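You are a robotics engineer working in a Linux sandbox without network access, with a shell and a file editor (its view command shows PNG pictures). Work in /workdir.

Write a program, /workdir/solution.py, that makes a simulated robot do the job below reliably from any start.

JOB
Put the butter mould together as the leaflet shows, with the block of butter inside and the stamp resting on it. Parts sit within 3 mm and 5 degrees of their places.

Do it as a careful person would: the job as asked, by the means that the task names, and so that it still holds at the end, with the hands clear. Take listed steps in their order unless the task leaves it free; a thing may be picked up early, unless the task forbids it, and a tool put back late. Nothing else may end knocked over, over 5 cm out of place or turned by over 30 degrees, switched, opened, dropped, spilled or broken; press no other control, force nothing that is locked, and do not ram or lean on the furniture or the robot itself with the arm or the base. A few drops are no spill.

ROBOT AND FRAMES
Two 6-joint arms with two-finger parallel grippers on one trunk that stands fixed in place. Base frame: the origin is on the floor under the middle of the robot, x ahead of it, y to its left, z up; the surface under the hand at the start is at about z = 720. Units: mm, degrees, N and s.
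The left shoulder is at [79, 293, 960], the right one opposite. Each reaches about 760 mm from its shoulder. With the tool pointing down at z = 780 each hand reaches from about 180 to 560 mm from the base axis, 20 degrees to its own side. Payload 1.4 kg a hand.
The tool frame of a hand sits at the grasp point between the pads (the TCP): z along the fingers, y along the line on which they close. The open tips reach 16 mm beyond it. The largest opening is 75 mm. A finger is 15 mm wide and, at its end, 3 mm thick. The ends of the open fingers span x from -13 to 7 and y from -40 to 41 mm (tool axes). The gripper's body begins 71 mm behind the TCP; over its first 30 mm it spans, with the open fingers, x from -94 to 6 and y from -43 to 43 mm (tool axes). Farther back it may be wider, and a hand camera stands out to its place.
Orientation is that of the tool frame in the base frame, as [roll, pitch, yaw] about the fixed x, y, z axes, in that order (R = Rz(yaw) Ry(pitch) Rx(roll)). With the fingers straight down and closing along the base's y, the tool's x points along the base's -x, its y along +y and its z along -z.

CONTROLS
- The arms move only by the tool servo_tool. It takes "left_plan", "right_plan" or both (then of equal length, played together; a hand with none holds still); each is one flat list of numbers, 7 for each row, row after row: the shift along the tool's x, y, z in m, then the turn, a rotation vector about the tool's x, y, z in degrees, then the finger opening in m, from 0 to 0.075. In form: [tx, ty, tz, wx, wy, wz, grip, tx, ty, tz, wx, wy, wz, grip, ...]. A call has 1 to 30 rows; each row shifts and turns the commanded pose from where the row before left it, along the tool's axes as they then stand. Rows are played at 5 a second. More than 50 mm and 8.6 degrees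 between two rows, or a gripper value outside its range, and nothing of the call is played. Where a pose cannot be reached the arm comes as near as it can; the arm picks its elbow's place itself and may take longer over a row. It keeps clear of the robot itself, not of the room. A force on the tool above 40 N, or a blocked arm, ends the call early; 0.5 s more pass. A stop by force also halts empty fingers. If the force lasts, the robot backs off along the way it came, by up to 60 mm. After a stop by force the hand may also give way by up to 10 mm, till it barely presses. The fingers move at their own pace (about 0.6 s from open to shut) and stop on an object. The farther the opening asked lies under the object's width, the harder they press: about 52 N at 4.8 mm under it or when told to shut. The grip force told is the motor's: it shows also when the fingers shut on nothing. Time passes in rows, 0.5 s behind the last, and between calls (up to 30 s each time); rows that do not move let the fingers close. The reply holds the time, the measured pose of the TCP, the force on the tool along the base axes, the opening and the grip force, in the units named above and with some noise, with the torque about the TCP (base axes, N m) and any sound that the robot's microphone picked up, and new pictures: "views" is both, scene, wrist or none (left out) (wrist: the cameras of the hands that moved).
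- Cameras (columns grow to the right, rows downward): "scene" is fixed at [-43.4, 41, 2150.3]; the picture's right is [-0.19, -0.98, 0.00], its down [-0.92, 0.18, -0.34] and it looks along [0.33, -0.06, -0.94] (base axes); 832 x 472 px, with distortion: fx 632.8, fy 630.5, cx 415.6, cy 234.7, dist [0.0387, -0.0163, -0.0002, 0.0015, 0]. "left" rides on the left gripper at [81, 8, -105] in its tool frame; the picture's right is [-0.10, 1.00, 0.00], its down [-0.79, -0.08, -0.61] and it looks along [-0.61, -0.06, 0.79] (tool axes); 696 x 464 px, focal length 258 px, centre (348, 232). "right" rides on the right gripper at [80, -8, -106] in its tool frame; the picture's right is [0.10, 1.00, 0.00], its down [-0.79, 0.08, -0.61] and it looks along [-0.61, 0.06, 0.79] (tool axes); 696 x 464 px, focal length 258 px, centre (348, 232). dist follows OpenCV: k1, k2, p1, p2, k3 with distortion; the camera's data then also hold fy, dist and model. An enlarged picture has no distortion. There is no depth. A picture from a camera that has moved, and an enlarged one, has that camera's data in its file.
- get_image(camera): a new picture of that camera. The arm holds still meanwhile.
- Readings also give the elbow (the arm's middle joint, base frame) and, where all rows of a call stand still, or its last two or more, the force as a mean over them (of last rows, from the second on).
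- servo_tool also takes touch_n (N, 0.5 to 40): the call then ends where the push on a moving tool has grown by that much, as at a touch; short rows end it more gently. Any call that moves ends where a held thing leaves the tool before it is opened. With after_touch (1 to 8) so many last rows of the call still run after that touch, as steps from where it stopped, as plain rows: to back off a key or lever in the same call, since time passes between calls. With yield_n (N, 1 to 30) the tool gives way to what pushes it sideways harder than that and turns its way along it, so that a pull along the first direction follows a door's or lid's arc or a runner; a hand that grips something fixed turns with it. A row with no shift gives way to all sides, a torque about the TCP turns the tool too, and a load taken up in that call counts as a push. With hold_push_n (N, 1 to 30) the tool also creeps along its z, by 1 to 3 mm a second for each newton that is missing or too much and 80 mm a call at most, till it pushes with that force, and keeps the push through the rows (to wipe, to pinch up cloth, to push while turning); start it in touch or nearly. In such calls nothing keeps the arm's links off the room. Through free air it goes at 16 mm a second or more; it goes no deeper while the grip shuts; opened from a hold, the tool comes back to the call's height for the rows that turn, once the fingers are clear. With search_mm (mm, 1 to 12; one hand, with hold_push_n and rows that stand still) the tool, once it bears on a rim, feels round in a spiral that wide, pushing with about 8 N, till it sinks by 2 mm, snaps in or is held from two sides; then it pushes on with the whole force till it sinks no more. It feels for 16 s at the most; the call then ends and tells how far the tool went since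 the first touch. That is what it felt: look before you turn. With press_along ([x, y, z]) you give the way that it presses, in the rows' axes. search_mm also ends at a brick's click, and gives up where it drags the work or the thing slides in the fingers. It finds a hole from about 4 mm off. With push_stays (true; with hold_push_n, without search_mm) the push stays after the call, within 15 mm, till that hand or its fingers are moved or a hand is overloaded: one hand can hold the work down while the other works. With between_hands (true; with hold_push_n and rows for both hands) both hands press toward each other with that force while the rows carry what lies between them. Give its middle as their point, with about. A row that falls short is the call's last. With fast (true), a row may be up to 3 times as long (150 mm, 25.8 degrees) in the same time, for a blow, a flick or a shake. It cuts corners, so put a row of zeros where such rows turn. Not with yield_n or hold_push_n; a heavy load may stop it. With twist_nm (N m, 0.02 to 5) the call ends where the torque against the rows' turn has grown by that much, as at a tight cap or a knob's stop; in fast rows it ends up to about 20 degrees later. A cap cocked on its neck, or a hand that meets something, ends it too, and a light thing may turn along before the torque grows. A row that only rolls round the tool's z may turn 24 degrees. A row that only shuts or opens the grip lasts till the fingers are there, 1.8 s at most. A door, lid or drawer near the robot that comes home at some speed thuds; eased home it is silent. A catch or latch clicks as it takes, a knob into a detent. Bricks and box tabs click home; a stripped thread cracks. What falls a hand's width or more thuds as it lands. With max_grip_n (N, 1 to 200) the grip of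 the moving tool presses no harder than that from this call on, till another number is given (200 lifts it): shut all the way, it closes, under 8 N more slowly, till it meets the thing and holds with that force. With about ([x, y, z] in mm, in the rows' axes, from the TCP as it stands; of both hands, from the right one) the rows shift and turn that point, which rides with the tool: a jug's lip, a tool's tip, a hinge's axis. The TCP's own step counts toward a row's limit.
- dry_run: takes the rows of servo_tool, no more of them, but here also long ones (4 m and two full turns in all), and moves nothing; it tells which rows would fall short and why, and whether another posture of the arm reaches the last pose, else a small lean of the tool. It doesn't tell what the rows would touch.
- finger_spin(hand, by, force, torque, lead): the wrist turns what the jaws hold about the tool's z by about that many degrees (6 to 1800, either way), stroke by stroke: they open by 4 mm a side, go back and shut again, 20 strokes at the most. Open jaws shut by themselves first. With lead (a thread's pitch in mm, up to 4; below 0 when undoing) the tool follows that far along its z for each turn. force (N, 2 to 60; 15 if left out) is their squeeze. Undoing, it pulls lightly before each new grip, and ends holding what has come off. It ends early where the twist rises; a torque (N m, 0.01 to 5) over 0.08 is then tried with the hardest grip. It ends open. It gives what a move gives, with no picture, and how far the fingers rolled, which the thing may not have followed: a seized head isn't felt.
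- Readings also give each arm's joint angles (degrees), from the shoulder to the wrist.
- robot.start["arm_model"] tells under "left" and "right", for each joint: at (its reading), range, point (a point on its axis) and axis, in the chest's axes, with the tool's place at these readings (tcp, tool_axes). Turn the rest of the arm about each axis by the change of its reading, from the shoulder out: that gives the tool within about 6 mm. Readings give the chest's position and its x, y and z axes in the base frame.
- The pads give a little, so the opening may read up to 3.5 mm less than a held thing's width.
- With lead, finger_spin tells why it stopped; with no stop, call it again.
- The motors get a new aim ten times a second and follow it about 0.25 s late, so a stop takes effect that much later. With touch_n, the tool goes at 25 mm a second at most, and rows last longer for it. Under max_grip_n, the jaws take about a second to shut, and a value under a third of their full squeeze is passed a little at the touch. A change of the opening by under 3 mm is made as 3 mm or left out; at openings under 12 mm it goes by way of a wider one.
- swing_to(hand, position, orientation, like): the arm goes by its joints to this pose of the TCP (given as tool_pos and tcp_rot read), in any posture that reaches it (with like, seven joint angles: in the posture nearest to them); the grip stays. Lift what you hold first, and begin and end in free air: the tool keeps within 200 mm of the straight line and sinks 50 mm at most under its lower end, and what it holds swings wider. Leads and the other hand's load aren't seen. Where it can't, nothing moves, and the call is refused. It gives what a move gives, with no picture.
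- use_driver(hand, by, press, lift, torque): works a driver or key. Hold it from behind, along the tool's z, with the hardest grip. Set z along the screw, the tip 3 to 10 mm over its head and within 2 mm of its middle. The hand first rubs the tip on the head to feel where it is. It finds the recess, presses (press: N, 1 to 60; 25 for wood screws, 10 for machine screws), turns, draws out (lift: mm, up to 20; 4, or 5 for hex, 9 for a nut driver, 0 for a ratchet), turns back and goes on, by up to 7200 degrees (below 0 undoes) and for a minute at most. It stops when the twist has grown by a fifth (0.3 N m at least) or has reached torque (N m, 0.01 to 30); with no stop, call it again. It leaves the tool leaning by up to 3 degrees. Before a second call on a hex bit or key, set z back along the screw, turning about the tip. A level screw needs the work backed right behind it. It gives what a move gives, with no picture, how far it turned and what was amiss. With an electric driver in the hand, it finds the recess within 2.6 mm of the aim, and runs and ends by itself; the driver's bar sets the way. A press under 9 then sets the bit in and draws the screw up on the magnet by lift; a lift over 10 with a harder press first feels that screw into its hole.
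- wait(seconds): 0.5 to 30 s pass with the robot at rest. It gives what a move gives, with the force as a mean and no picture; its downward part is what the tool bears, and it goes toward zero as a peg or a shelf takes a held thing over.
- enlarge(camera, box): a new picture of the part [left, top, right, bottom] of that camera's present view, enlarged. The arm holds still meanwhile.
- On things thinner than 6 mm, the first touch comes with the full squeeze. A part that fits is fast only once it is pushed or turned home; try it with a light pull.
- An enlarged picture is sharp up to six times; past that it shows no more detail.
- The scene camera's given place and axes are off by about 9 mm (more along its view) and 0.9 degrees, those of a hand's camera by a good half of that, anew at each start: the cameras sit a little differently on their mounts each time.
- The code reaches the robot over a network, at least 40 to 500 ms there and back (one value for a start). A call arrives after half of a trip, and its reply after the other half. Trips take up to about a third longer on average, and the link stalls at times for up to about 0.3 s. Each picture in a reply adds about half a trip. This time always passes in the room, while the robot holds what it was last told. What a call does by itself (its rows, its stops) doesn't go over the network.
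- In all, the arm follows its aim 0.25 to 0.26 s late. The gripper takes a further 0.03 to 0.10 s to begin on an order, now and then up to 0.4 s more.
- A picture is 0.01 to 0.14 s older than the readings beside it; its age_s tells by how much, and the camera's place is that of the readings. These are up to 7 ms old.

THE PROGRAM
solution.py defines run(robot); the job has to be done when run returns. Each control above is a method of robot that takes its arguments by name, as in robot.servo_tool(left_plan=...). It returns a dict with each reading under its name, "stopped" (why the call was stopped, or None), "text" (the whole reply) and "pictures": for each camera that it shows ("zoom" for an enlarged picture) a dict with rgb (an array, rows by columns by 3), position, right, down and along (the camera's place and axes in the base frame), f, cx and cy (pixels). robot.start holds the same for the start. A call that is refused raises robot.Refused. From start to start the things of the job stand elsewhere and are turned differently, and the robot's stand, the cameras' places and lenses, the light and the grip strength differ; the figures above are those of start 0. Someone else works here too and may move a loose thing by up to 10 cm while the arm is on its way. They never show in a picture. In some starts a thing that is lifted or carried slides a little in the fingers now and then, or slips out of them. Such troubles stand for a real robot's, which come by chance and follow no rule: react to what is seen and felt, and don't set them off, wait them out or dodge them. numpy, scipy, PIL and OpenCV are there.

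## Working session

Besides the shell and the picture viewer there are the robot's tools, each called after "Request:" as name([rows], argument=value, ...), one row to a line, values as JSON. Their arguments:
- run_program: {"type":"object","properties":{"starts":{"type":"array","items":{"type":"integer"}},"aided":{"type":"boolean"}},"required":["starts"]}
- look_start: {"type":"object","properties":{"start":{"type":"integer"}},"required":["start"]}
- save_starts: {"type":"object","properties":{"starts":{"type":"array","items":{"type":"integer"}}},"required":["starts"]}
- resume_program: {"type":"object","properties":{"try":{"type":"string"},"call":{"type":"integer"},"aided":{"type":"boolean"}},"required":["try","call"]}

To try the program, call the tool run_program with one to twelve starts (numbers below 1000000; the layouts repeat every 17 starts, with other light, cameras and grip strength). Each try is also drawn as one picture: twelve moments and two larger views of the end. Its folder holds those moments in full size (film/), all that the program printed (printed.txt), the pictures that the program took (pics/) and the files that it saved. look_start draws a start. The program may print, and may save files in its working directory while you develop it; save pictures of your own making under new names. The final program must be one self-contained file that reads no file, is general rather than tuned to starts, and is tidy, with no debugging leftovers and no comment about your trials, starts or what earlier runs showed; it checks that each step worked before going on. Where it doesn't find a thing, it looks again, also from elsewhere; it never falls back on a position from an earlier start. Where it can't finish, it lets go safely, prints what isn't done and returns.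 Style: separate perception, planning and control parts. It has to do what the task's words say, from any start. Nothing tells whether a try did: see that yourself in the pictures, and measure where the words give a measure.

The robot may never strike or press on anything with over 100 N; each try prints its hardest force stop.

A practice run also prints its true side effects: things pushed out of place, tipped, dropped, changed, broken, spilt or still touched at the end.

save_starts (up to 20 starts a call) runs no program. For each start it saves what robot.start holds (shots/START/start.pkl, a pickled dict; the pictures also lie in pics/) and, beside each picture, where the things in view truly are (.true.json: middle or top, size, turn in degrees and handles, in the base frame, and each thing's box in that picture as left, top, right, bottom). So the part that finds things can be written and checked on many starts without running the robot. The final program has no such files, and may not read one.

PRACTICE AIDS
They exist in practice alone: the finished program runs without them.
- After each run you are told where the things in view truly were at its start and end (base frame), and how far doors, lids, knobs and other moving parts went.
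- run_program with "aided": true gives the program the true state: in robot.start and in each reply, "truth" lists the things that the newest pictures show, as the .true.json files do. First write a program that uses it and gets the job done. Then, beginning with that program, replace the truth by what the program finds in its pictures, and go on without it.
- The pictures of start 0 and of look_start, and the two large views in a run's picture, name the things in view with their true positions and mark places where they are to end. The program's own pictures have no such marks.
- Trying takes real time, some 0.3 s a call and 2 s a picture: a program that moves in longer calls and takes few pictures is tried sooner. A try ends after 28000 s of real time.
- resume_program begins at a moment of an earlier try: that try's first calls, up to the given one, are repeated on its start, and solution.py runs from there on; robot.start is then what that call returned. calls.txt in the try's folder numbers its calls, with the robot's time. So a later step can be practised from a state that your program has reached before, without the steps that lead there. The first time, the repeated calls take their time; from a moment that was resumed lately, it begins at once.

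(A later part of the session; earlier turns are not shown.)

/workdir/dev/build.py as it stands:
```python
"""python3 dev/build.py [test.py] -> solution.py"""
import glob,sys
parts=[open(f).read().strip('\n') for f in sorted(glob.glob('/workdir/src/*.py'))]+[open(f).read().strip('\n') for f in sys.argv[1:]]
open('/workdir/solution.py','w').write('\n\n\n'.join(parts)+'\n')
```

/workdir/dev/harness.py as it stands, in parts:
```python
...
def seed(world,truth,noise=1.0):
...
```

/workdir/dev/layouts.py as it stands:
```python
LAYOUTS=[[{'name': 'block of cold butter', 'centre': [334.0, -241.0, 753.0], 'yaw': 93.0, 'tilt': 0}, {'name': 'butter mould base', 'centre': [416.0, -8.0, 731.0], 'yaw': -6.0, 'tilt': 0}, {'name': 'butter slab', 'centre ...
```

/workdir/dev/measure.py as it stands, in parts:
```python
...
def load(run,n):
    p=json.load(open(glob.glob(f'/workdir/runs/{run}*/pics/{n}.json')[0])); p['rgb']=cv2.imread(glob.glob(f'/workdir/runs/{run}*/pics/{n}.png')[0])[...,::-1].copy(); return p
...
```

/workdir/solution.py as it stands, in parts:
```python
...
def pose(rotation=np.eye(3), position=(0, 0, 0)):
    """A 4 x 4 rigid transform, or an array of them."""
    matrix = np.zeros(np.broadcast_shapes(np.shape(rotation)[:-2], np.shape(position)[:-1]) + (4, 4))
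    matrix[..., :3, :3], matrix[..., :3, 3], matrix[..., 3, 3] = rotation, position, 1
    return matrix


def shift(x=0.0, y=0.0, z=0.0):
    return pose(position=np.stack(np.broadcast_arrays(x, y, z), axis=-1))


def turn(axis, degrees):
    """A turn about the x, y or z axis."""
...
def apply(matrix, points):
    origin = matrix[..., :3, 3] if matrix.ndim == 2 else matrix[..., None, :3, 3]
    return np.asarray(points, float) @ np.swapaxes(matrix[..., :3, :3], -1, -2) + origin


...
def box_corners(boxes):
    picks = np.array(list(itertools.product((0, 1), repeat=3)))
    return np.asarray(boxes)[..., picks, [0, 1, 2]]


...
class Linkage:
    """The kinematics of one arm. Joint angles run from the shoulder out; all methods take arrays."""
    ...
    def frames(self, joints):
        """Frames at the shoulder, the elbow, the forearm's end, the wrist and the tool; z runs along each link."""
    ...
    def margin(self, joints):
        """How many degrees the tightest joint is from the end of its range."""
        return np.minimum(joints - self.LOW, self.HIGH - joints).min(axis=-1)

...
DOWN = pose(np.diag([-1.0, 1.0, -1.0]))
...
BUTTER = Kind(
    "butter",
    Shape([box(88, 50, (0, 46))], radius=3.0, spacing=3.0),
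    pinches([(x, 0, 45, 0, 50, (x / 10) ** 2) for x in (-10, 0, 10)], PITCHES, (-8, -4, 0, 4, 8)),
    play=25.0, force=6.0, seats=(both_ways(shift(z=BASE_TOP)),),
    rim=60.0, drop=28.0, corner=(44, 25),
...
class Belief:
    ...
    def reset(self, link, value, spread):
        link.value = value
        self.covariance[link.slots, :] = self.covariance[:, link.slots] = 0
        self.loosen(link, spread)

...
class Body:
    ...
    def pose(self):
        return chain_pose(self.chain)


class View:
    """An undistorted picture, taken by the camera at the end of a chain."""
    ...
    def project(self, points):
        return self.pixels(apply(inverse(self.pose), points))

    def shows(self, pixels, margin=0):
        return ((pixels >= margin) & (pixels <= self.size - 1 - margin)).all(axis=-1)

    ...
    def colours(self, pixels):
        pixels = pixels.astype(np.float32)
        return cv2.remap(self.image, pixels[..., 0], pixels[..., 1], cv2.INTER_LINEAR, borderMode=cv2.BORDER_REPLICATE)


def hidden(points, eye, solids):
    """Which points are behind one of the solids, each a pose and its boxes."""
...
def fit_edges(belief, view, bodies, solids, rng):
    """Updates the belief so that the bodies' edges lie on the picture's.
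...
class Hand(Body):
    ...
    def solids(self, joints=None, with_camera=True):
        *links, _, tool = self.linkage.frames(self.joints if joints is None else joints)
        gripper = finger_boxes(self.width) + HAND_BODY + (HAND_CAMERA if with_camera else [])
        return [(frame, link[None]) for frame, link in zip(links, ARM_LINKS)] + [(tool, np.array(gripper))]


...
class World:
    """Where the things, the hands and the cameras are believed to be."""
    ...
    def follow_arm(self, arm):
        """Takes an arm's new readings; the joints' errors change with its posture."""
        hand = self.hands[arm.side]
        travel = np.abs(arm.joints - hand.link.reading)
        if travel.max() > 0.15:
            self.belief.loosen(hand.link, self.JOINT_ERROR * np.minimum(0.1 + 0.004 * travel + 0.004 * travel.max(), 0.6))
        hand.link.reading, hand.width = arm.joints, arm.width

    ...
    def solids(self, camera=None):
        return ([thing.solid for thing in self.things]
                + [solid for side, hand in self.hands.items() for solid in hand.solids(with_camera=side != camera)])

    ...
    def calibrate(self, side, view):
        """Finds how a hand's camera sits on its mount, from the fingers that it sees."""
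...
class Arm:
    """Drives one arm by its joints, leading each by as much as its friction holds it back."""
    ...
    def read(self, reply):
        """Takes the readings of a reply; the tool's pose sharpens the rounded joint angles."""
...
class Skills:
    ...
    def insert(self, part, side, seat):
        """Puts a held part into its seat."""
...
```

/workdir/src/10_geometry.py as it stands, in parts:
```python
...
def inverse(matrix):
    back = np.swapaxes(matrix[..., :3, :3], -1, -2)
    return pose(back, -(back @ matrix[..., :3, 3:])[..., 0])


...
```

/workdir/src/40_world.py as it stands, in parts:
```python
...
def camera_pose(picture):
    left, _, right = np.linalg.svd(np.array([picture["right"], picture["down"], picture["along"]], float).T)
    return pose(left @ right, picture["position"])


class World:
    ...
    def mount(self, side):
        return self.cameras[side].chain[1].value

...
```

Request:
run_program(starts=[29,30,31,32,33], aided=true)

```text
start 29: the program ran to its end; ended at 6 s after 5 calls; force stops 0; side effects: none; picture: runs/013_start29/film.png
truly, at the start (base frame, mm): butter mould base middle [511.0, -216.0, 731.0], turned 89.0 degrees; grooved side board middle [538.0, 210.0, 763.0], turned -101.0 degrees; dark end board middle [317.0, 173.0, 758.0], turned -58.0 degrees; grooved side board middle [460.0, 226.0, 763.0], turned -101.0 degrees; dark end board middle [285.0, 224.0, 758.0], turned -58.0 degrees; mould hoop middle [502.0, -475.0, 728.0], turned 33.0 degrees; block of cold butter middle [261.0, -68.0, 743.0], turned -81.0 degrees; butter stamp middle [286.0, -512.0, 749.0], turned -78.0 degrees; butter slab middle [283.0, -234.0, 725.0], turned -96.0 degrees; short board rack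 middle [301.0, 198.0, 732.0], turned 32.0 degrees; long board rack middle [499.0, 218.0, 732.0], turned -101.0 degrees; butter mould leaflet middle [738.0, -27.0, 853.0], turned -94.0 degrees
truly, at the end (base frame, mm): butter mould base middle [511.0, -216.0, 731.0], turned 89.0 degrees; grooved side board middle [538.0, 210.0, 763.0], turned -101.0 degrees; dark end board middle [317.0, 173.0, 758.0], turned -58.0 degrees; grooved side board middle [460.0, 226.0, 763.0], turned -101.0 degrees; dark end board middle [285.0, 224.0, 758.0], turned -58.0 degrees; mould hoop middle [502.0, -475.0, 728.0], turned 33.0 degrees; block of cold butter middle [261.0, -68.0, 743.0], turned -81.0 degrees; butter stamp middle [286.0, -512.0, 749.0], turned -78.0 degrees; butter slab middle [283.0, -234.0, 725.0], turned -96.0 degrees; short board rack middle [301.0, 198.0, 732.0], turned 32.0 degrees; long board rack middle [499.0, 218.0, 732.0], turned -101.0 degrees
left [-30.4   4.3  97.5  72.   62.3 -23.9] [329.7, 386.8, 999.3]
right [-30.3   4.   97.3  72.9  62.6 -23.5] [326.9, -385.3, 1001.3]

start 30: the program ran to its end; ended at 7 s after 5 calls; force stops 0; side effects: none; picture: runs/013_start30/film.png
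truly, at the start (base frame, mm): butter mould base middle [529.0, -204.0, 731.0], turned -48.0 degrees; grooved side board middle [761.0, -21.0, 763.0], turned -162.0 degrees; dark end board middle [549.0, 64.0, 758.0], turned -148.0 degrees; grooved side board middle [736.0, 55.0, 763.0], turned -162.0 degrees; dark end board middle [600.0, 96.0, 758.0], turned -148.0 degrees; mould hoop middle [352.0, -561.0, 728.0], turned -72.0 degrees; block of cold butter middle [297.0, -120.0, 743.0], turned 67.0 degrees; butter stamp middle [392.0, -395.0, 749.0], turned -153.0 degrees; butter slab middle [271.0, -273.0, 725.0], turned -130.0 degrees; short board rack middle [575.0, 80.0, 732.0], turned -58.0 degrees
truly, at the end (base frame, mm): butter mould base middle [529.0, -204.0, 731.0], turned -48.0 degrees; grooved side board middle [761.0, -21.0, 763.0], turned -162.0 degrees; dark end board middle [549.0, 64.0, 758.0], turned -148.0 degrees; grooved side board middle [736.0, 55.0, 763.0], turned -162.0 degrees; dark end board middle [600.0, 96.0, 758.0], turned -148.0 degrees; mould hoop middle [352.0, -561.0, 728.0], turned -72.0 degrees; block of cold butter middle [297.0, -120.0, 743.0], turned 67.0 degrees; butter stamp middle [392.0, -395.0, 749.0], turned -153.0 degrees; butter slab middle [271.0, -273.0, 725.0], turned -130.0 degrees
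left [-30.6   4.4  96.9  72.7  62.7 -24. ] [328.7, 388.6, 1001.3]
right [-30.3   4.3  97.5  71.8  62.4 -24. ] [330.8, -387.3, 998.8]

start 31: the program ran to its end; ended at 5 s after 5 calls; force stops 0; side effects: none; picture: runs/013_start31/film.png
truly, at the start (base frame, mm): butter mould base middle [575.0, -62.0, 731.0], turned 54.0 degrees; grooved side board middle [592.0, 186.0, 763.0], turned -110.0 degrees; dark end board middle [395.0, 101.0, 758.0], turned -79.0 degrees; grooved side board middle [517.0, 214.0, 763.0], turned -110.0 degrees; dark end board middle [384.0, 160.0, 758.0], turned -79.0 degrees; mould hoop middle [594.0, -323.0, 728.0], turned 179.0 degrees; block of cold butter middle [392.0, -40.0, 743.0], turned 65.0 degrees; butter stamp middle [503.0, -532.0, 749.0], turned 71.0 degrees; short board rack middle [389.0, 131.0, 732.0], turned 11.0 degrees; butter slab middle [400.0, -303.0, 725.0], turned -91.0 degrees; long board rack middle [555.0, 200.0, 732.0], turned -110.0 degrees
truly, at the end (base frame, mm): butter mould base middle [575.0, -62.0, 731.0], turned 54.0 degrees; grooved side board middle [592.0, 186.0, 763.0], turned -110.0 degrees; dark end board middle [395.0, 101.0, 758.0], turned -79.0 degrees; grooved side board middle [517.0, 214.0, 763.0], turned -110.0 degrees; dark end board middle [384.0, 160.0, 758.0], turned -79.0 degrees; mould hoop middle [594.0, -323.0, 728.0], turned 179.0 degrees; block of cold butter middle [392.0, -40.0, 743.0], turned 65.0 degrees; butter stamp middle [503.0, -532.0, 749.0], turned 71.0 degrees; butter slab middle [400.0, -303.0, 725.0], turned -91.0 degrees; short board rack middle [389.0, 131.0, 732.0], turned 11.0 degrees; long board rack middle [555.0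, 200.0, 732.0], turned -110.0 degrees
left [-30.5   4.4  97.4  71.7  62.7 -23.5] [330.5, 389.0, 998.9]
right [-30.3   4.   97.4  72.   62.5 -23.5] [329.7, -387.0, 1000.8]

start 32: the program ran to its end; ended at 6 s after 5 calls; force stops 0; side effects: none; picture: runs/013_start32/film.png
truly, at the start (base frame, mm): butter mould base middle [498.0, -54.0, 731.0], turned 150.0 degrees; grooved side board middle [554.0, 213.0, 763.0], turned -85.0 degrees; dark end board middle [392.0, 172.0, 758.0], turned -62.0 degrees; grooved side board middle [474.0, 206.0, 763.0], turned -85.0 degrees; dark end board middle [363.0, 225.0, 758.0], turned -62.0 degrees; mould hoop middle [614.0, -381.0, 728.0], turned -151.0 degrees; block of cold butter middle [439.0, -275.0, 750.0], turned 71.0 degrees; butter stamp middle [432.0, -431.0, 749.0], turned -18.0 degrees; butter slab middle [370.0, -298.0, 725.0], turned -86.0 degrees; short board rack middle [377.0, 198.0, 732.0], turned 28.0 degrees; long board rack middle [514.0, 210.0, 732.0], turned -85.0 degrees
truly, at the end (base frame, mm): butter mould base middle [498.0, -54.0, 731.0], turned 150.0 degrees; grooved side board middle [554.0, 213.0, 763.0], turned -85.0 degrees; dark end board middle [392.0, 172.0, 758.0], turned -62.0 degrees; grooved side board middle [474.0, 206.0, 763.0], turned -85.0 degrees; dark end board middle [363.0, 225.0, 758.0], turned -62.0 degrees; mould hoop middle [614.0, -381.0, 728.0], turned -151.0 degrees; block of cold butter middle [439.0, -275.0, 750.0], turned 71.0 degrees; butter stamp middle [432.0, -431.0, 749.0], turned -18.0 degrees; butter slab middle [370.0, -298.0, 725.0], turned -86.0 degrees; short board rack middle [377.0, 198.0, 732.0], turned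 28.0 degrees; long board rack middle [514.0, 210.0, 732.0], turned -85.0 degrees
left [-30.2   4.6  97.3  72.   62.6 -23.7] [330.5, 387.5, 998.7]
right [-30.7   4.1  97.5  71.9  62.5 -23.9] [329.3, -388.7, 999.7]

start 33: the program ran to its end; ended at 4 s after 5 calls; force stops 0; side effects: none; picture: runs/013_start33/film.png
truly, at the start (base frame, mm): butter mould base middle [493.0, -63.0, 731.0], turned -30.0 degrees; grooved side board middle [589.0, 154.0, 763.0], turned -111.0 degrees; dark end board middle [410.0, 160.0, 758.0], turned -74.0 degrees; grooved side board middle [514.0, 183.0, 763.0], turned -111.0 degrees; dark end board middle [394.0, 218.0, 758.0], turned -74.0 degrees; mould hoop middle [674.0, -479.0, 728.0], turned -130.0 degrees; block of cold butter middle [475.0, -350.0, 750.0], turned -94.0 degrees; butter stamp middle [346.0, -473.0, 749.0], turned 97.0 degrees; butter slab middle [407.0, -323.0, 725.0], turned -83.0 degrees; short board rack middle [402.0, 189.0, 732.0], turned 16.0 degrees
truly, at the end (base frame, mm): butter mould base middle [493.0, -63.0, 731.0], turned -30.0 degrees; grooved side board middle [589.0, 154.0, 763.0], turned -111.0 degrees; dark end board middle [410.0, 160.0, 758.0], turned -74.0 degrees; grooved side board middle [514.0, 183.0, 763.0], turned -111.0 degrees; dark end board middle [394.0, 218.0, 758.0], turned -74.0 degrees; mould hoop middle [674.0, -479.0, 728.0], turned -130.0 degrees; block of cold butter middle [475.0, -350.0, 750.0], turned -94.0 degrees; butter stamp middle [346.0, -473.0, 749.0], turned 97.0 degrees; butter slab middle [407.0, -323.0, 725.0], turned -83.0 degrees; short board rack middle [402.0, 189.0, 732.0], turned 16.0 degrees; long board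 rack middle [551.0, 168.0, 732.0], turned -111.0 degrees
left [-29.9   4.2  97.5  72.   62.9 -24. ] [329.6, 386.2, 999.0]
right [-30.    4.6  96.6  72.6  62.5 -24.1] [331.1, -386.3, 1001.5]
```

```bash
cd /workdir; ls runs/012_start19 runs/012_start19/pics; python3 - <<'EOF'
import pickle,cv2,numpy as np,glob
rows=[]
for s in (19,23,26,30):
    d=pickle.load(open(glob.glob(f'runs/01[23]_start{s}/survey.pkl')[0],'rb'))
    ims=[cv2.resize(d[c]['pictures'][c]['rgb'][...,::-1],(640,427) if c!='scene' else (700,427),interpolation=cv2.INTER_AREA) for c in ('left','right','scene')]
    rows.append(np.hstack(ims))
cv2.imwrite('dev/m1.png',np.vstack(rows))
EOF
```

```text
runs/012_start19:
calls.txt
film
film.png
pics
printed.txt
solution.py
survey.pkl

runs/012_start19/pics:
000_left.json
000_left.png
000_right.json
000_right.png
000_scene.json
000_scene.png
004_left.json
004_left.png
005_right.json
005_right.png
006_scene.json
006_scene.png
```

View /workdir/dev/m1.png

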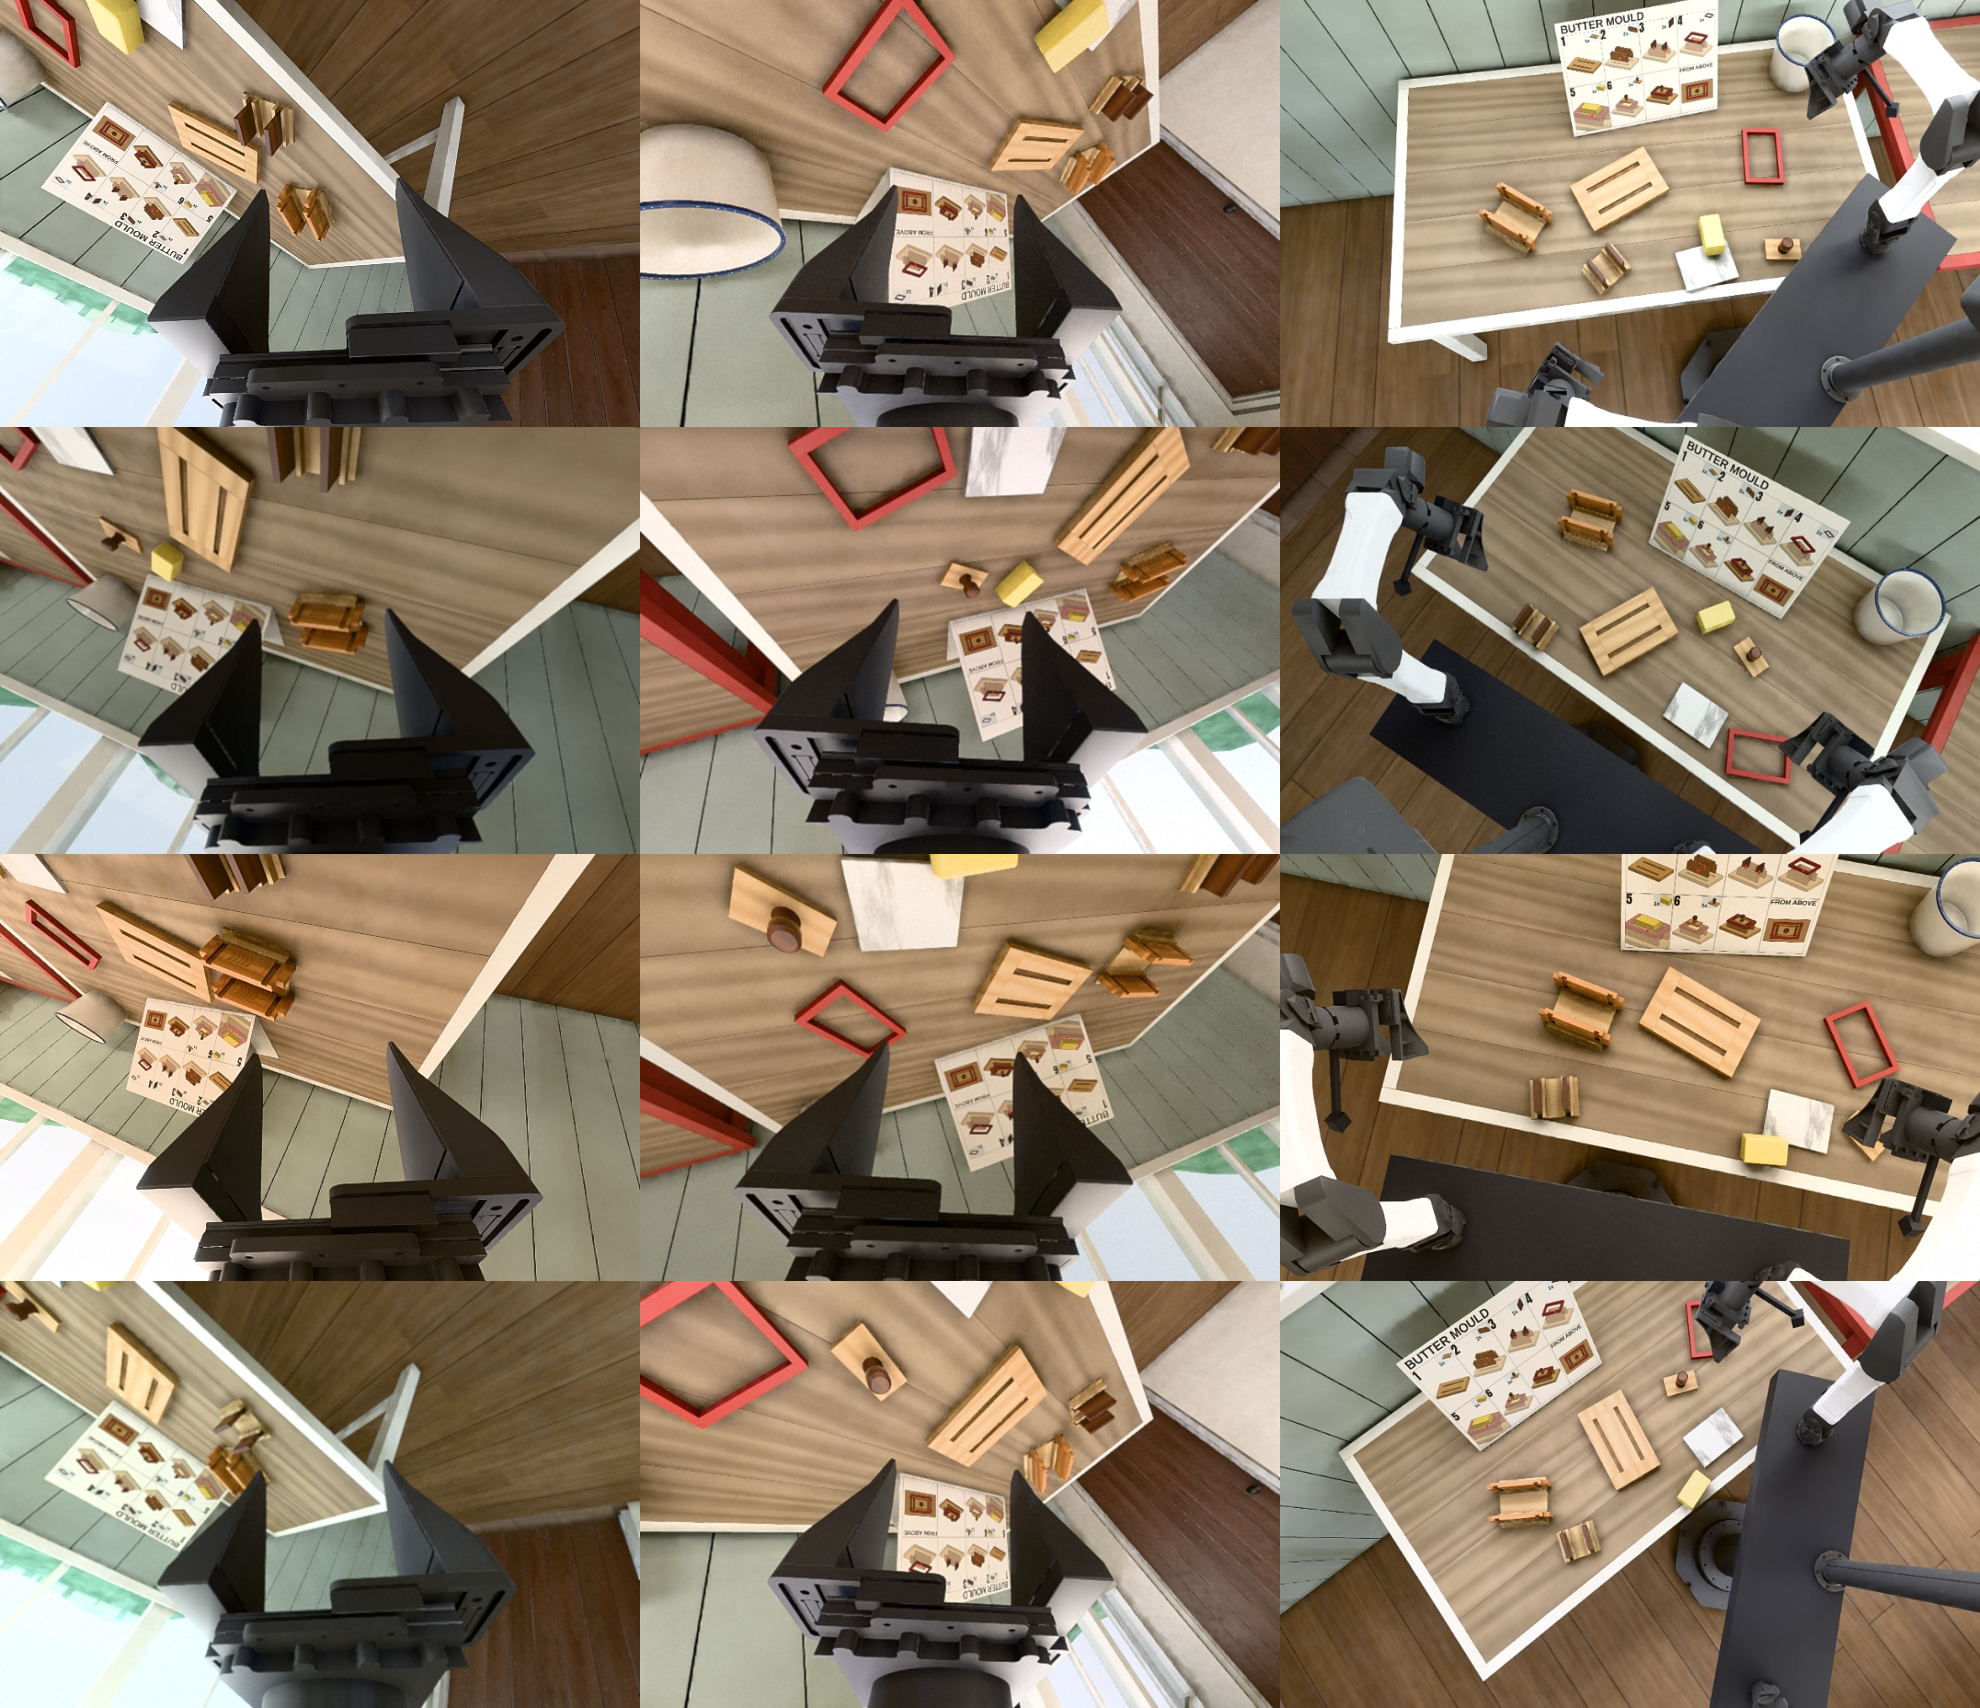

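```bash
cd /workdir && cat > dev/colours.py <<'EOF'
import sys,pickle,time,glob; sys.path.insert(0,'/workdir')
from solution import *
exec(open('/workdir/dev/layouts.py').read()); exec('def seed'+open('/workdir/dev/harness.py').read().split('def seed')[1].split('def truth_of')[0])
np.set_printoptions(precision=2,suppress=True,linewidth=200)
S=collections.defaultdict(list); ims=[]
for s in range(17,34):
    d=pickle.load(open(glob.glob(f'/workdir/runs/01[23]_start{s}/survey.pkl')[0],'rb'))
    class R: start=d['start']
    arms={h:Arm(R,h) for h in ('left','right')}; w=World(R,arms); seed(w,LAYOUTS[s%17])
    for t in w.things:
        if t.parent is None: w.belief.reset(t.link,t.link.value,(1,1,.3,.1,.1,.5) if t.kind is not BUTTER else (1,1,1,8,8,1))
    for h in arms: w.calibrate(h,w.cameras[h]); arms[h].read(d['scene']); w.follow_arm(arms[h])
    for c in ('scene','left','right'):
        v=View(d[c]['pictures'][c],w.cameras[c].chain)
        sup=fit_edges(w.belief,v,w.things,lambda:w.solids(c),w.rng)
        good=np.mean([a for a,n in sup if n>12])
        lab=np.zeros(v.image.shape[:2],np.uint8); eye=v.pose[:3,3]
        P=np.array(list(itertools.product(range(330,600,6),range(-350,300,6),[720.])));u=v.project(P); ok=v.shows(u)&~hidden(P+(0,0,1),eye,w.solids(c))
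        T=v.colours(u[ok][None])[0]; ref=np.median(T,axis=0)
        print(s,c,'%.2f'%good,ref,end=' | ')
        if good<0.55: continue
        f=lambda C:np.log(C+8)-np.log(ref+8)
        S['table'].append(f(T)[::10])
        bs=[(np.linalg.norm(apply(t.pose,b.mean(0))-eye),i,t,b) for i,t in enumerate(w.things) for b in t.shape.solid]
        for _,i,t,b in sorted(bs,key=lambda r:(r[2].parent is not None or r[2].kind is BUTTER,-r[0])):
            cv2.fillConvexPoly(lab,cv2.convexHull(np.int32(v.project(apply(t.pose,box_corners(b))))),i+1)
        for i,t in enumerate(w.things):
            if sup[i][0]<0.5: continue
            m=cv2.erode((lab==i+1).astype(np.uint8),np.ones((3,3)))>0
            C=v.image[m]
            if len(C)>30: S[t.name].append(f(C[w.rng.integers(len(C),size=300)]))
    print()
pickle.dump({k:v for k,v in S.items()},open('/tmp/col.pkl','wb'))
EOF
python3 dev/build.py; python3 dev/colours.py; cat > /tmp/cp.py <<'EOF'
import pickle,numpy as np,cv2
S=pickle.load(open('/tmp/col.pkl','rb')); rows=[]
for k,v in S.items():
    X=np.vstack(v); F=np.c_[X[:,1],X[:,0]-X[:,1],X[:,1]-X[:,2]]
    print(k,len(v),np.percentile(F,[5,25,50,75,95],axis=0).T.round(2).tolist())
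    t=[]
    for (i,j,ri,rj) in ((1,0,(-.5,1.6),(-2,1.2)),(2,0,(-.6,1.6),(-2,1.2)),(1,2,(-.5,1.6),(-.6,1.6))):
        H=np.histogram2d(F[:,j],F[:,i],bins=150,range=(rj,ri))[0]; im=cv2.cvtColor((255*(H/H.max())**.35).astype(np.uint8),8)
        cv2.drawMarker(im,(int(-ri[0]/(ri[1]-ri[0])*150),int(-rj[0]/(rj[1]-rj[0])*150)),(0,0,255),0,10); t.append(im[::-1])
    im=np.vstack(t).copy(); cv2.putText(im,k,(2,12),0,.45,(0,255,0)); rows.append(im)
cv2.imwrite('/workdir/dev/m1.png',np.hstack(rows))
EOF
python3 /tmp/cp.py
```

```text
Traceback (most recent call last):
  File "/workdir/dev/colours.py", line 12, in <module>
    for h in arms: w.calibrate(h,w.cameras[h]); arms[h].read(d['scene']); w.follow_arm(arms[h])
                                                ~~~~~~~~~~~~^^^^^^^^^^^^
  File "/workdir/solution.py", line 963, in read
    joints = np.delete(reply[f"{self.side}_joint angles"], 2)
                       ~~~~~^^^^^^^^^^^^^^^^^^^^^^^^^^^^^
KeyError: 'left_joint angles'
Traceback (most recent call last):
  File "/tmp/cp.py", line 2, in <module>
    S=pickle.load(open('/tmp/col.pkl','rb')); rows=[]
                  ~~~~^^^^^^^^^^^^^^^^^^^^^
FileNotFoundError: [Errno 2] No such file or directory: '/tmp/col.pkl'
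```

View /workdir/dev/m1.png

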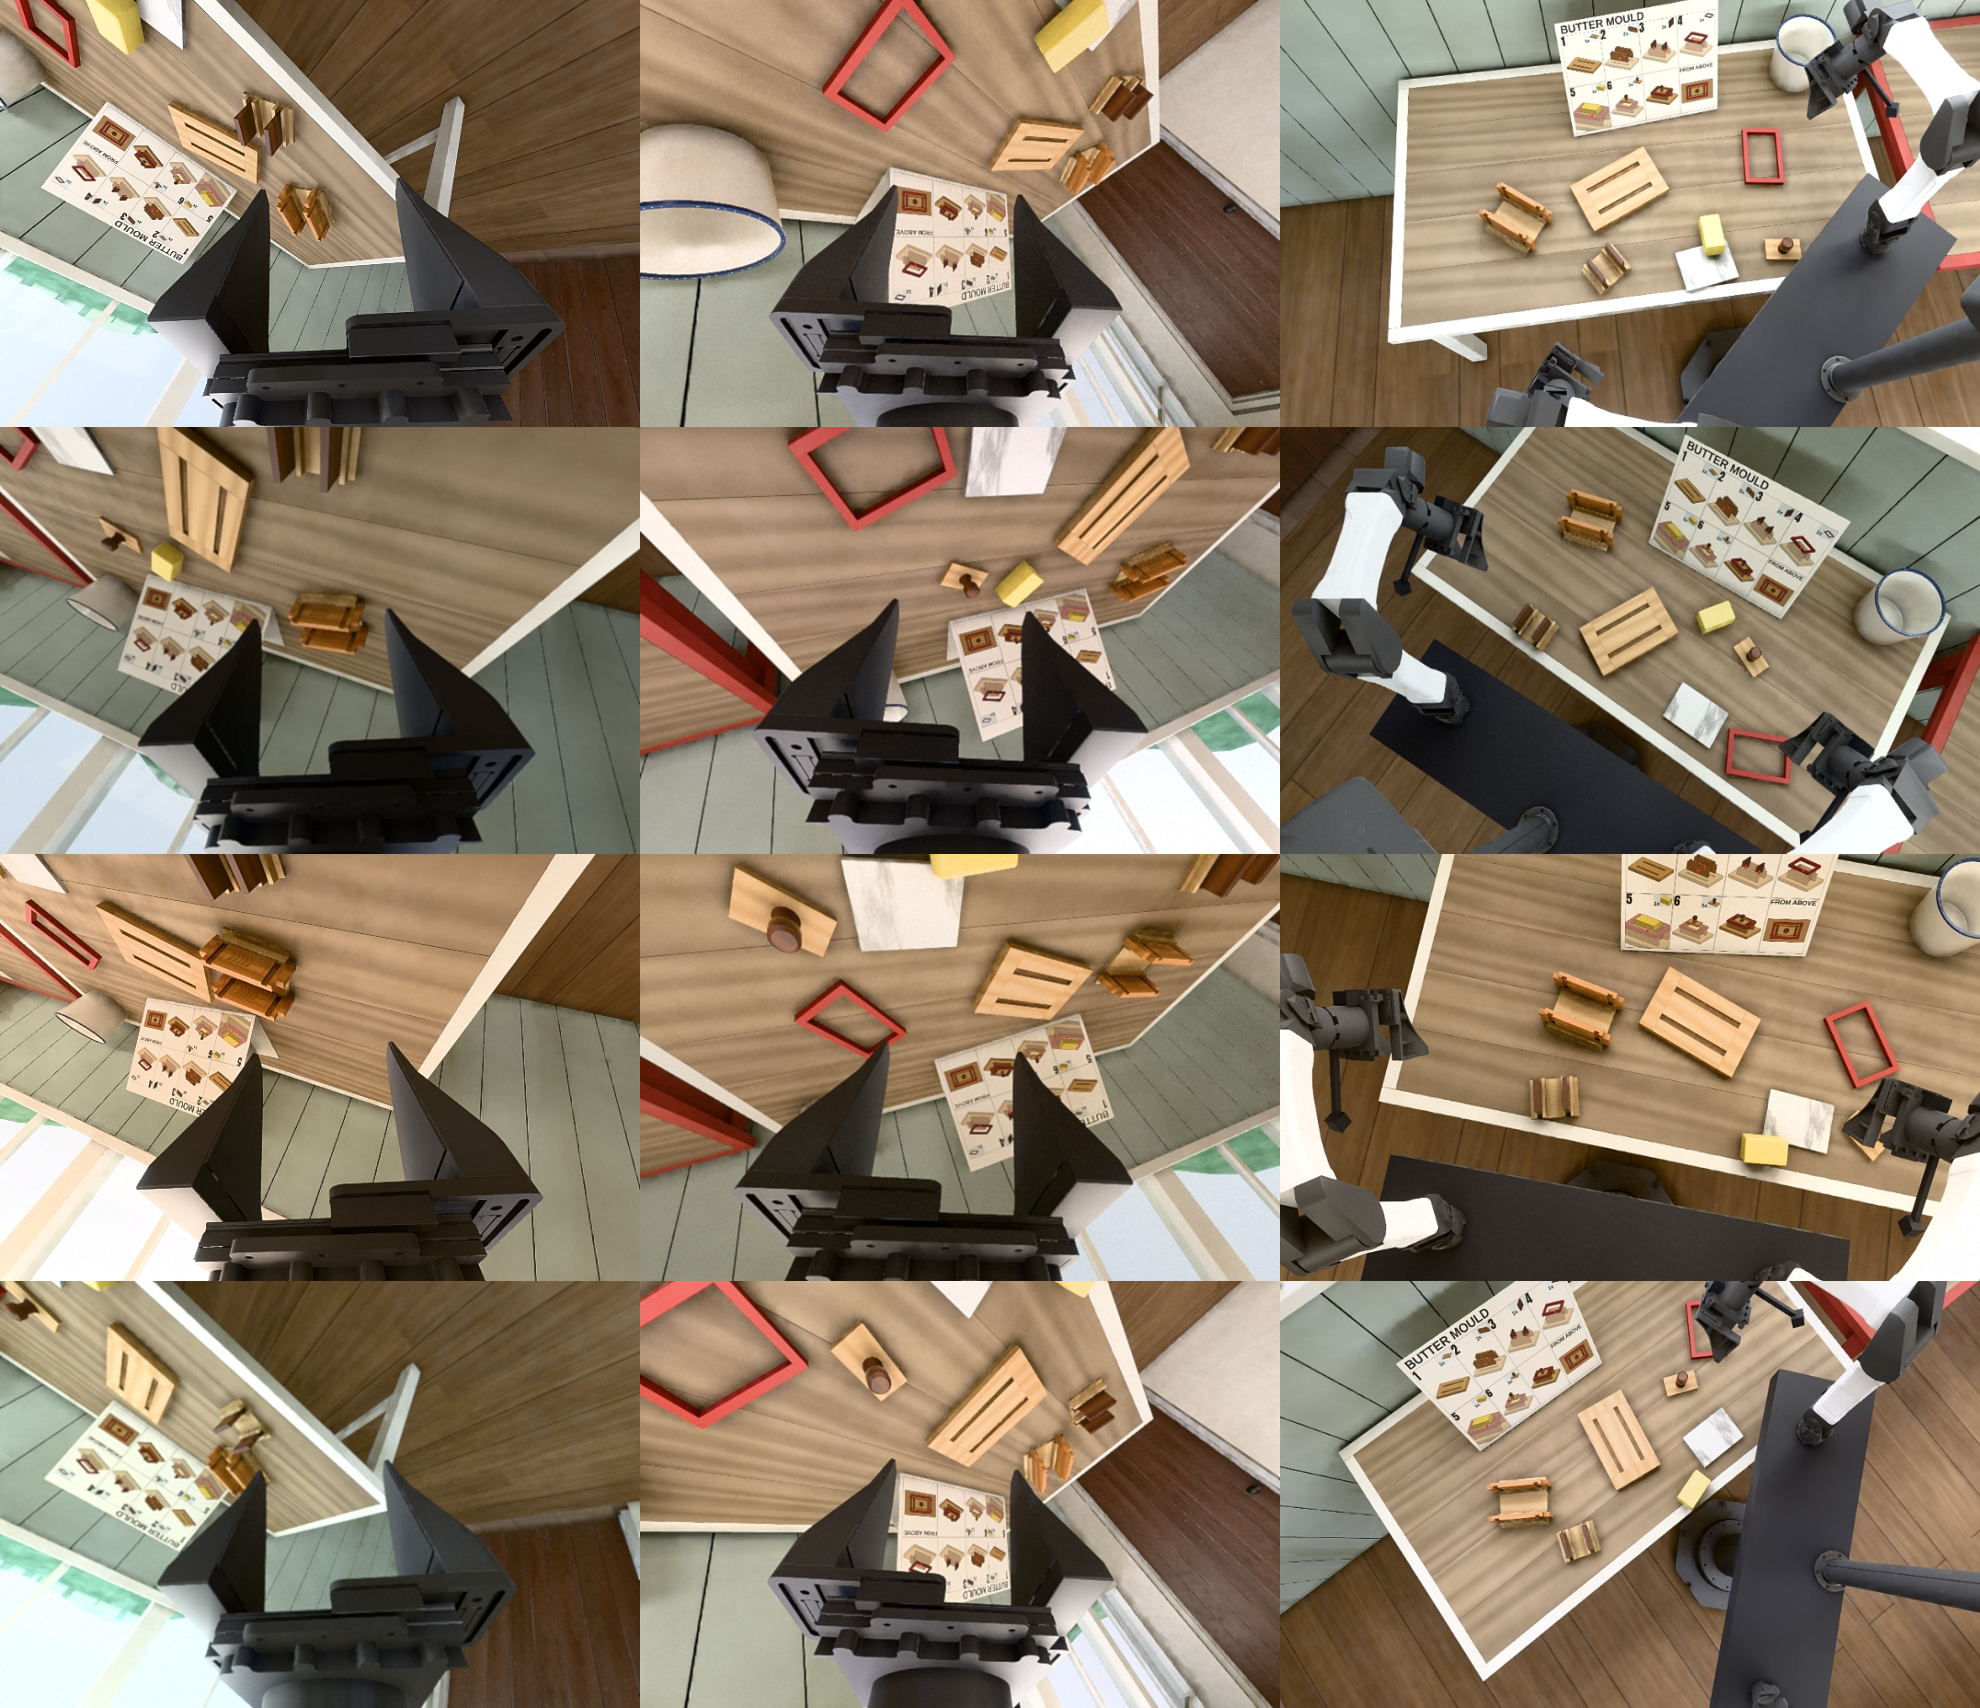

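```bash
cd /workdir && python3 - <<'EOF'
s=open('dev/colours.py').read()
s=s.replace("for h in arms: w.calibrate(h,w.cameras[h]); arms[h].read(d['scene']); w.follow_arm(arms[h])",
"for h in arms: m=w.mount(h); w.calibrate(h,w.cameras[h]); arms[h].joints=arms[h].linkage.inverse(camera_pose(d[h]['pictures'][h])@inverse(m)); w.follow_arm(arms[h])")
open('dev/colours.py','w').write(s)
EOF
python3 dev/colours.py && python3 /tmp/cp.py
```

```text
17 scene 0.94 [141.56 105.15  70.56] | 17 left 0.96 [138.29 113.13  80.24] | 17 right 0.88 [130.27 106.45  74.68] | 
18 scene 0.92 [153.87 131.62 103.63] | 18 left 0.95 [161.87 133.03 102.4 ] | 18 right 0.93 [159.97 133.92 103.14] | 
19 scene 0.90 [193.32 172.59 143.19] | 19 left 0.95 [178.2  154.27 127.21] | 19 right 0.86 [171.25 140.77 110.63] | 
20 scene 0.90 [178.85 147.41 114.47] | 20 left 0.96 [183.11 152.85 119.26] | 20 right 0.87 [156.18 132.72 103.42] | 
21 scene 0.87 [132.71 111.95  90.87] | 21 left 0.94 [142.25 117.32  88.67] | 21 right 0.95 [146.33 117.52  91.01] | 
22 scene 0.94 [170.99 139.78 110.7 ] | 22 left 0.89 [164.03 140.39 114.58] | 22 right 0.92 [143.4  116.77  89.76] | 
23 scene 0.92 [143.43 126.71 101.19] | 23 left 0.93 [142.74 121.45  95.  ] | 23 right 0.91 [155.53 126.75 100.71] | 
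24 scene 0.93 [151.97 125.7   95.1 ] | 24 left 0.93 [163.83 137.   106.8 ] | 24 right 0.92 [124.28 103.13  77.16] | 
25 scene 0.92 [175.12 149.94 117.12] | 25 left 0.90 [169.05 137.92 103.91] | 25 right 0.94 [129.03 105.14  77.17] | 
26 scene 0.84 [163.23 133.94  99.29] | 26 left 0.94 [186.52 149.29 111.33] | 26 right 0.89 [159.12 127.73  93.38] | 
27 scene 0.91 [163.28 137.57 107.21] | 27 left 0.90 [160.93 127.23  94.12] | 27 right 0.89 [149.58 121.09  88.58] | 
28 scene 0.94 [205.97 168.71 131.77] | 28 left 0.92 [184.06 157.93 124.42] | 28 right 0.89 [167.38 137.43 104.38] | 
29 scene 0.90 [148.17 122.93  93.68] | 29 left 0.95 [164.94 138.56 109.25] | 29 right 0.94 [148.2  124.41  95.5 ] | 
30 scene 0.92 [173.84 149.93 123.43] | 30 left 0.88 [175.22 164.02 133.19] | 30 right 0.94 [173.65 144.52 112.35] | 
31 scene 0.91 [125.4  107.58  86.25] | 31 left 0.87 [133.56 115.36 100.31] | 31 right 0.88 [127.33 105.66  81.66] | 
32 scene 0.95 [160.3  131.1  102.17] | 32 left 0.95 [171.66 141.8  111.59] | 32 right 0.95 [157.87 128.66  95.53] | 
33 scene 0.91 [134.88 112.83  87.05] | 33 left 0.90 [162.31 137.79 110.36] | 33 right 0.94 [162.41 135.11 104.17] | 
table 51 [[-0.53, -0.1, 0.0, 0.07, 0.18], [-0.03, -0.01, 0.0, 0.01, 0.1], [-0.04, -0.01, 0.0, 0.02, 0.17]]
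base 51 [[-0.68, 0.12, 0.31, 0.38, 0.46], [-0.01, 0.02, 0.04, 0.07, 0.21], [0.0, 0.04, 0.07, 0.13, 0.67]]
hoop 51 [[-1.89, -1.45, -0.66, -0.35, -0.22], [0.36, 0.56, 0.67, 0.99, 1.31], [-0.16, -0.13, -0.08, 0.26, 0.58]]
stamp 46 [[-1.23, -0.47, 0.06, 0.29, 0.42], [-0.04, 0.03, 0.06, 0.14, 0.4], [-0.11, 0.03, 0.08, 0.19, 0.84]]
slab 51 [[-0.47, 0.41, 0.5, 0.58, 0.67], [-0.17, -0.15, -0.14, -0.13, -0.06], [-0.24, -0.21, -0.19, -0.18, -0.08]]
butter 48 [[-0.18, 0.16, 0.43, 0.54, 0.63], [-0.14, -0.08, -0.06, -0.01, 0.03], [0.03, 0.11, 0.19, 0.5, 0.86]]
long rack 51 [[-1.01, -0.67, -0.36, -0.01, 0.24], [0.02, 0.06, 0.1, 0.16, 0.22], [0.07, 0.15, 0.3, 0.62, 1.11]]
side board 102 [[-1.1, -0.73, -0.51, -0.21, 0.21], [0.12, 0.21, 0.29, 0.34, 0.41], [0.11, 0.36, 0.75, 1.05, 1.33]]
short rack 50 [[-0.98, -0.42, -0.17, -0.0, 0.18], [0.01, 0.04, 0.08, 0.11, 0.2], [0.06, 0.12, 0.21, 0.36, 0.9]]
end board 99 [[-1.5, -1.12, -0.84, -0.46, -0.14], [0.04, 0.14, 0.29, 0.39, 0.44], [-0.09, 0.12, 0.51, 0.85, 1.02]]
```

View /workdir/dev/m1.png

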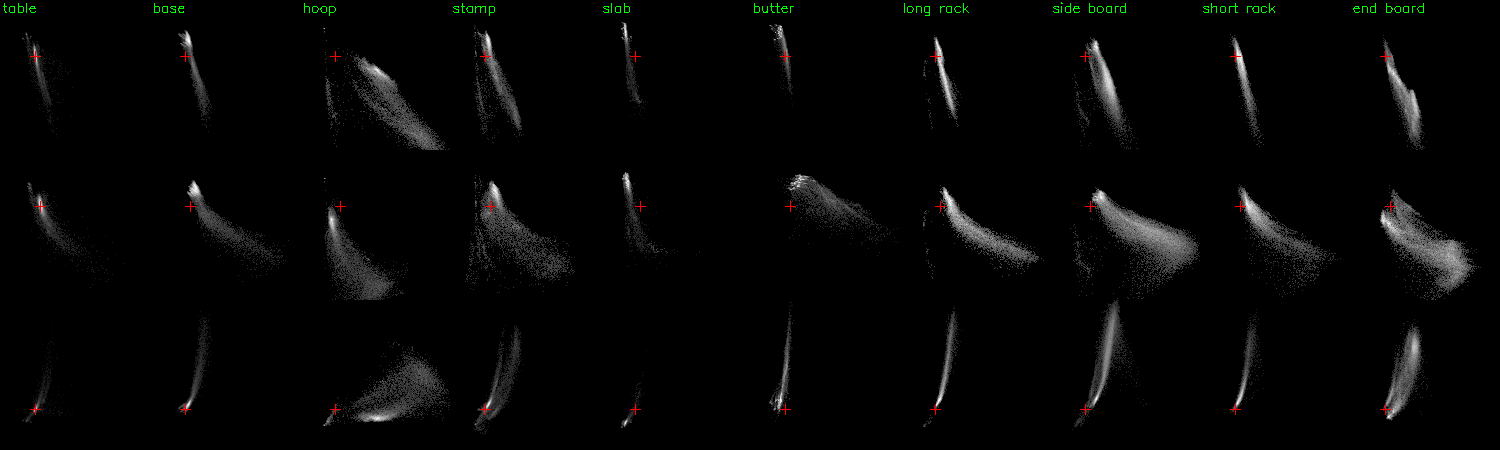

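```bash
cd /workdir && python3 - <<'EOF'
import pickle,numpy as np
S=pickle.load(open('/tmp/col.pkl','rb')); REF=np.array([160,134,104.])
for k,v in S.items():
    C=np.exp(np.vstack(v))*(REF+8)-8; L=C@[.4,.5,.1]
    out=[]
    for lo,hi in ((80,98),(55,75),(28,45),(6,18)):
        m=(L>np.percentile(L,lo))&(L<np.percentile(L,hi)); X=C[m]; F=np.c_[X[:,0]-X[:,1],X[:,1]-X[:,2]]
        out.append((np.median(X,0).round().astype(int).tolist(),((np.percentile(F,84,0)-np.percentile(F,16,0))/2).round().astype(int).tolist()))
    print(k,out)
import sys; sys.path.insert(0,'.')
from solution import *
np.set_printoptions(precision=1,suppress=True,linewidth=200)
L=Linkage('left')
for x,y,z,p,r in [(300,400,990,12,22),(310,400,990,13,22),(290,400,980,12,22)]:
    T=shift(x,y,z)@turn('x',-r)@turn('y',-p)@DOWN
    q=L.inverse(T); F=L.frames(q)
    print(q,L.margin(q),'cam',apply(T,[81,8,-105]))
import cv2,glob
for s in (19,23,26,30):
    d=pickle.load(open(glob.glob(f'runs/01[23]_start{s}/survey.pkl')[0],'rb')); im=d['scene']['pictures']['scene']['rgb']
    x,y={19:(450,90),23:(490,130),26:(520,60),30:(250,120)}[s]; P=im[y-30:y+30,x-30:x+30].reshape(-1,3); P=P[P.sum(1)>np.percentile(P.sum(1),55)]; print(s,np.median(P,0))
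EOF
```

```text
table [([182, 154, 122], [2, 2]), ([167, 140, 110], [1, 2]), ([153, 127, 98], [1, 2]), ([126, 102, 74], [2, 3])]
base [([256, 210, 155], [4, 3]), ([238, 193, 142], [5, 5]), ([217, 176, 129], [6, 7]), ([124, 89, 46], [3, 6])]
hoop [([214, 99, 89], [11, 2]), ([194, 85, 74], [15, 2]), ([113, 38, 24], [21, 5]), ([86, 18, 4], [9, 3])]
stamp [([242, 198, 147], [4, 4]), ([210, 170, 123], [5, 5]), ([144, 109, 78], [6, 12]), ([78, 48, 18], [12, 12])]
slab [([266, 261, 254], [2, 5]), ([242, 237, 226], [2, 4]), ([223, 216, 206], [2, 3]), ([184, 176, 163], [3, 4])]
butter [([272, 251, 166], [5, 8]), ([248, 226, 159], [5, 12]), ([211, 192, 103], [9, 26]), ([157, 130, 48], [3, 12])]
long rack [([197, 158, 110], [3, 3]), ([147, 115, 73], [3, 4]), ([106, 76, 34], [2, 5]), ([77, 51, 11], [2, 3])]
side board [([214, 155, 104], [6, 6]), ([146, 91, 34], [5, 7]), ([115, 68, 15], [5, 5]), ([88, 49, 6], [5, 4])]
short rack [([183, 148, 104], [3, 4]), ([159, 125, 82], [4, 5]), ([130, 99, 56], [4, 5]), ([87, 60, 22], [3, 4])]
end board [([129, 99, 78], [4, 13]), ([105, 70, 42], [5, 9]), ([81, 45, 12], [5, 4]), ([59, 31, 4], [4, 3])]
[-33.5   6.1  97.5  78.2  65.1 -31.5] 9.779466327873678 cam [ 198.9  439.6 1066.6]
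[-32.8   7.   96.4  77.1  64.6 -30.3] 10.92116217649665 cam [ 207.5  438.9 1065. ]
[-34.6   4.5 101.6  76.3  65.2 -32.7] 11.708066861200876 cam [ 188.9  439.6 1056.6]
19 [255. 255. 241.]
23 [209. 206. 192.]
26 [244. 224. 196.]
30 [238. 229. 217.]
```

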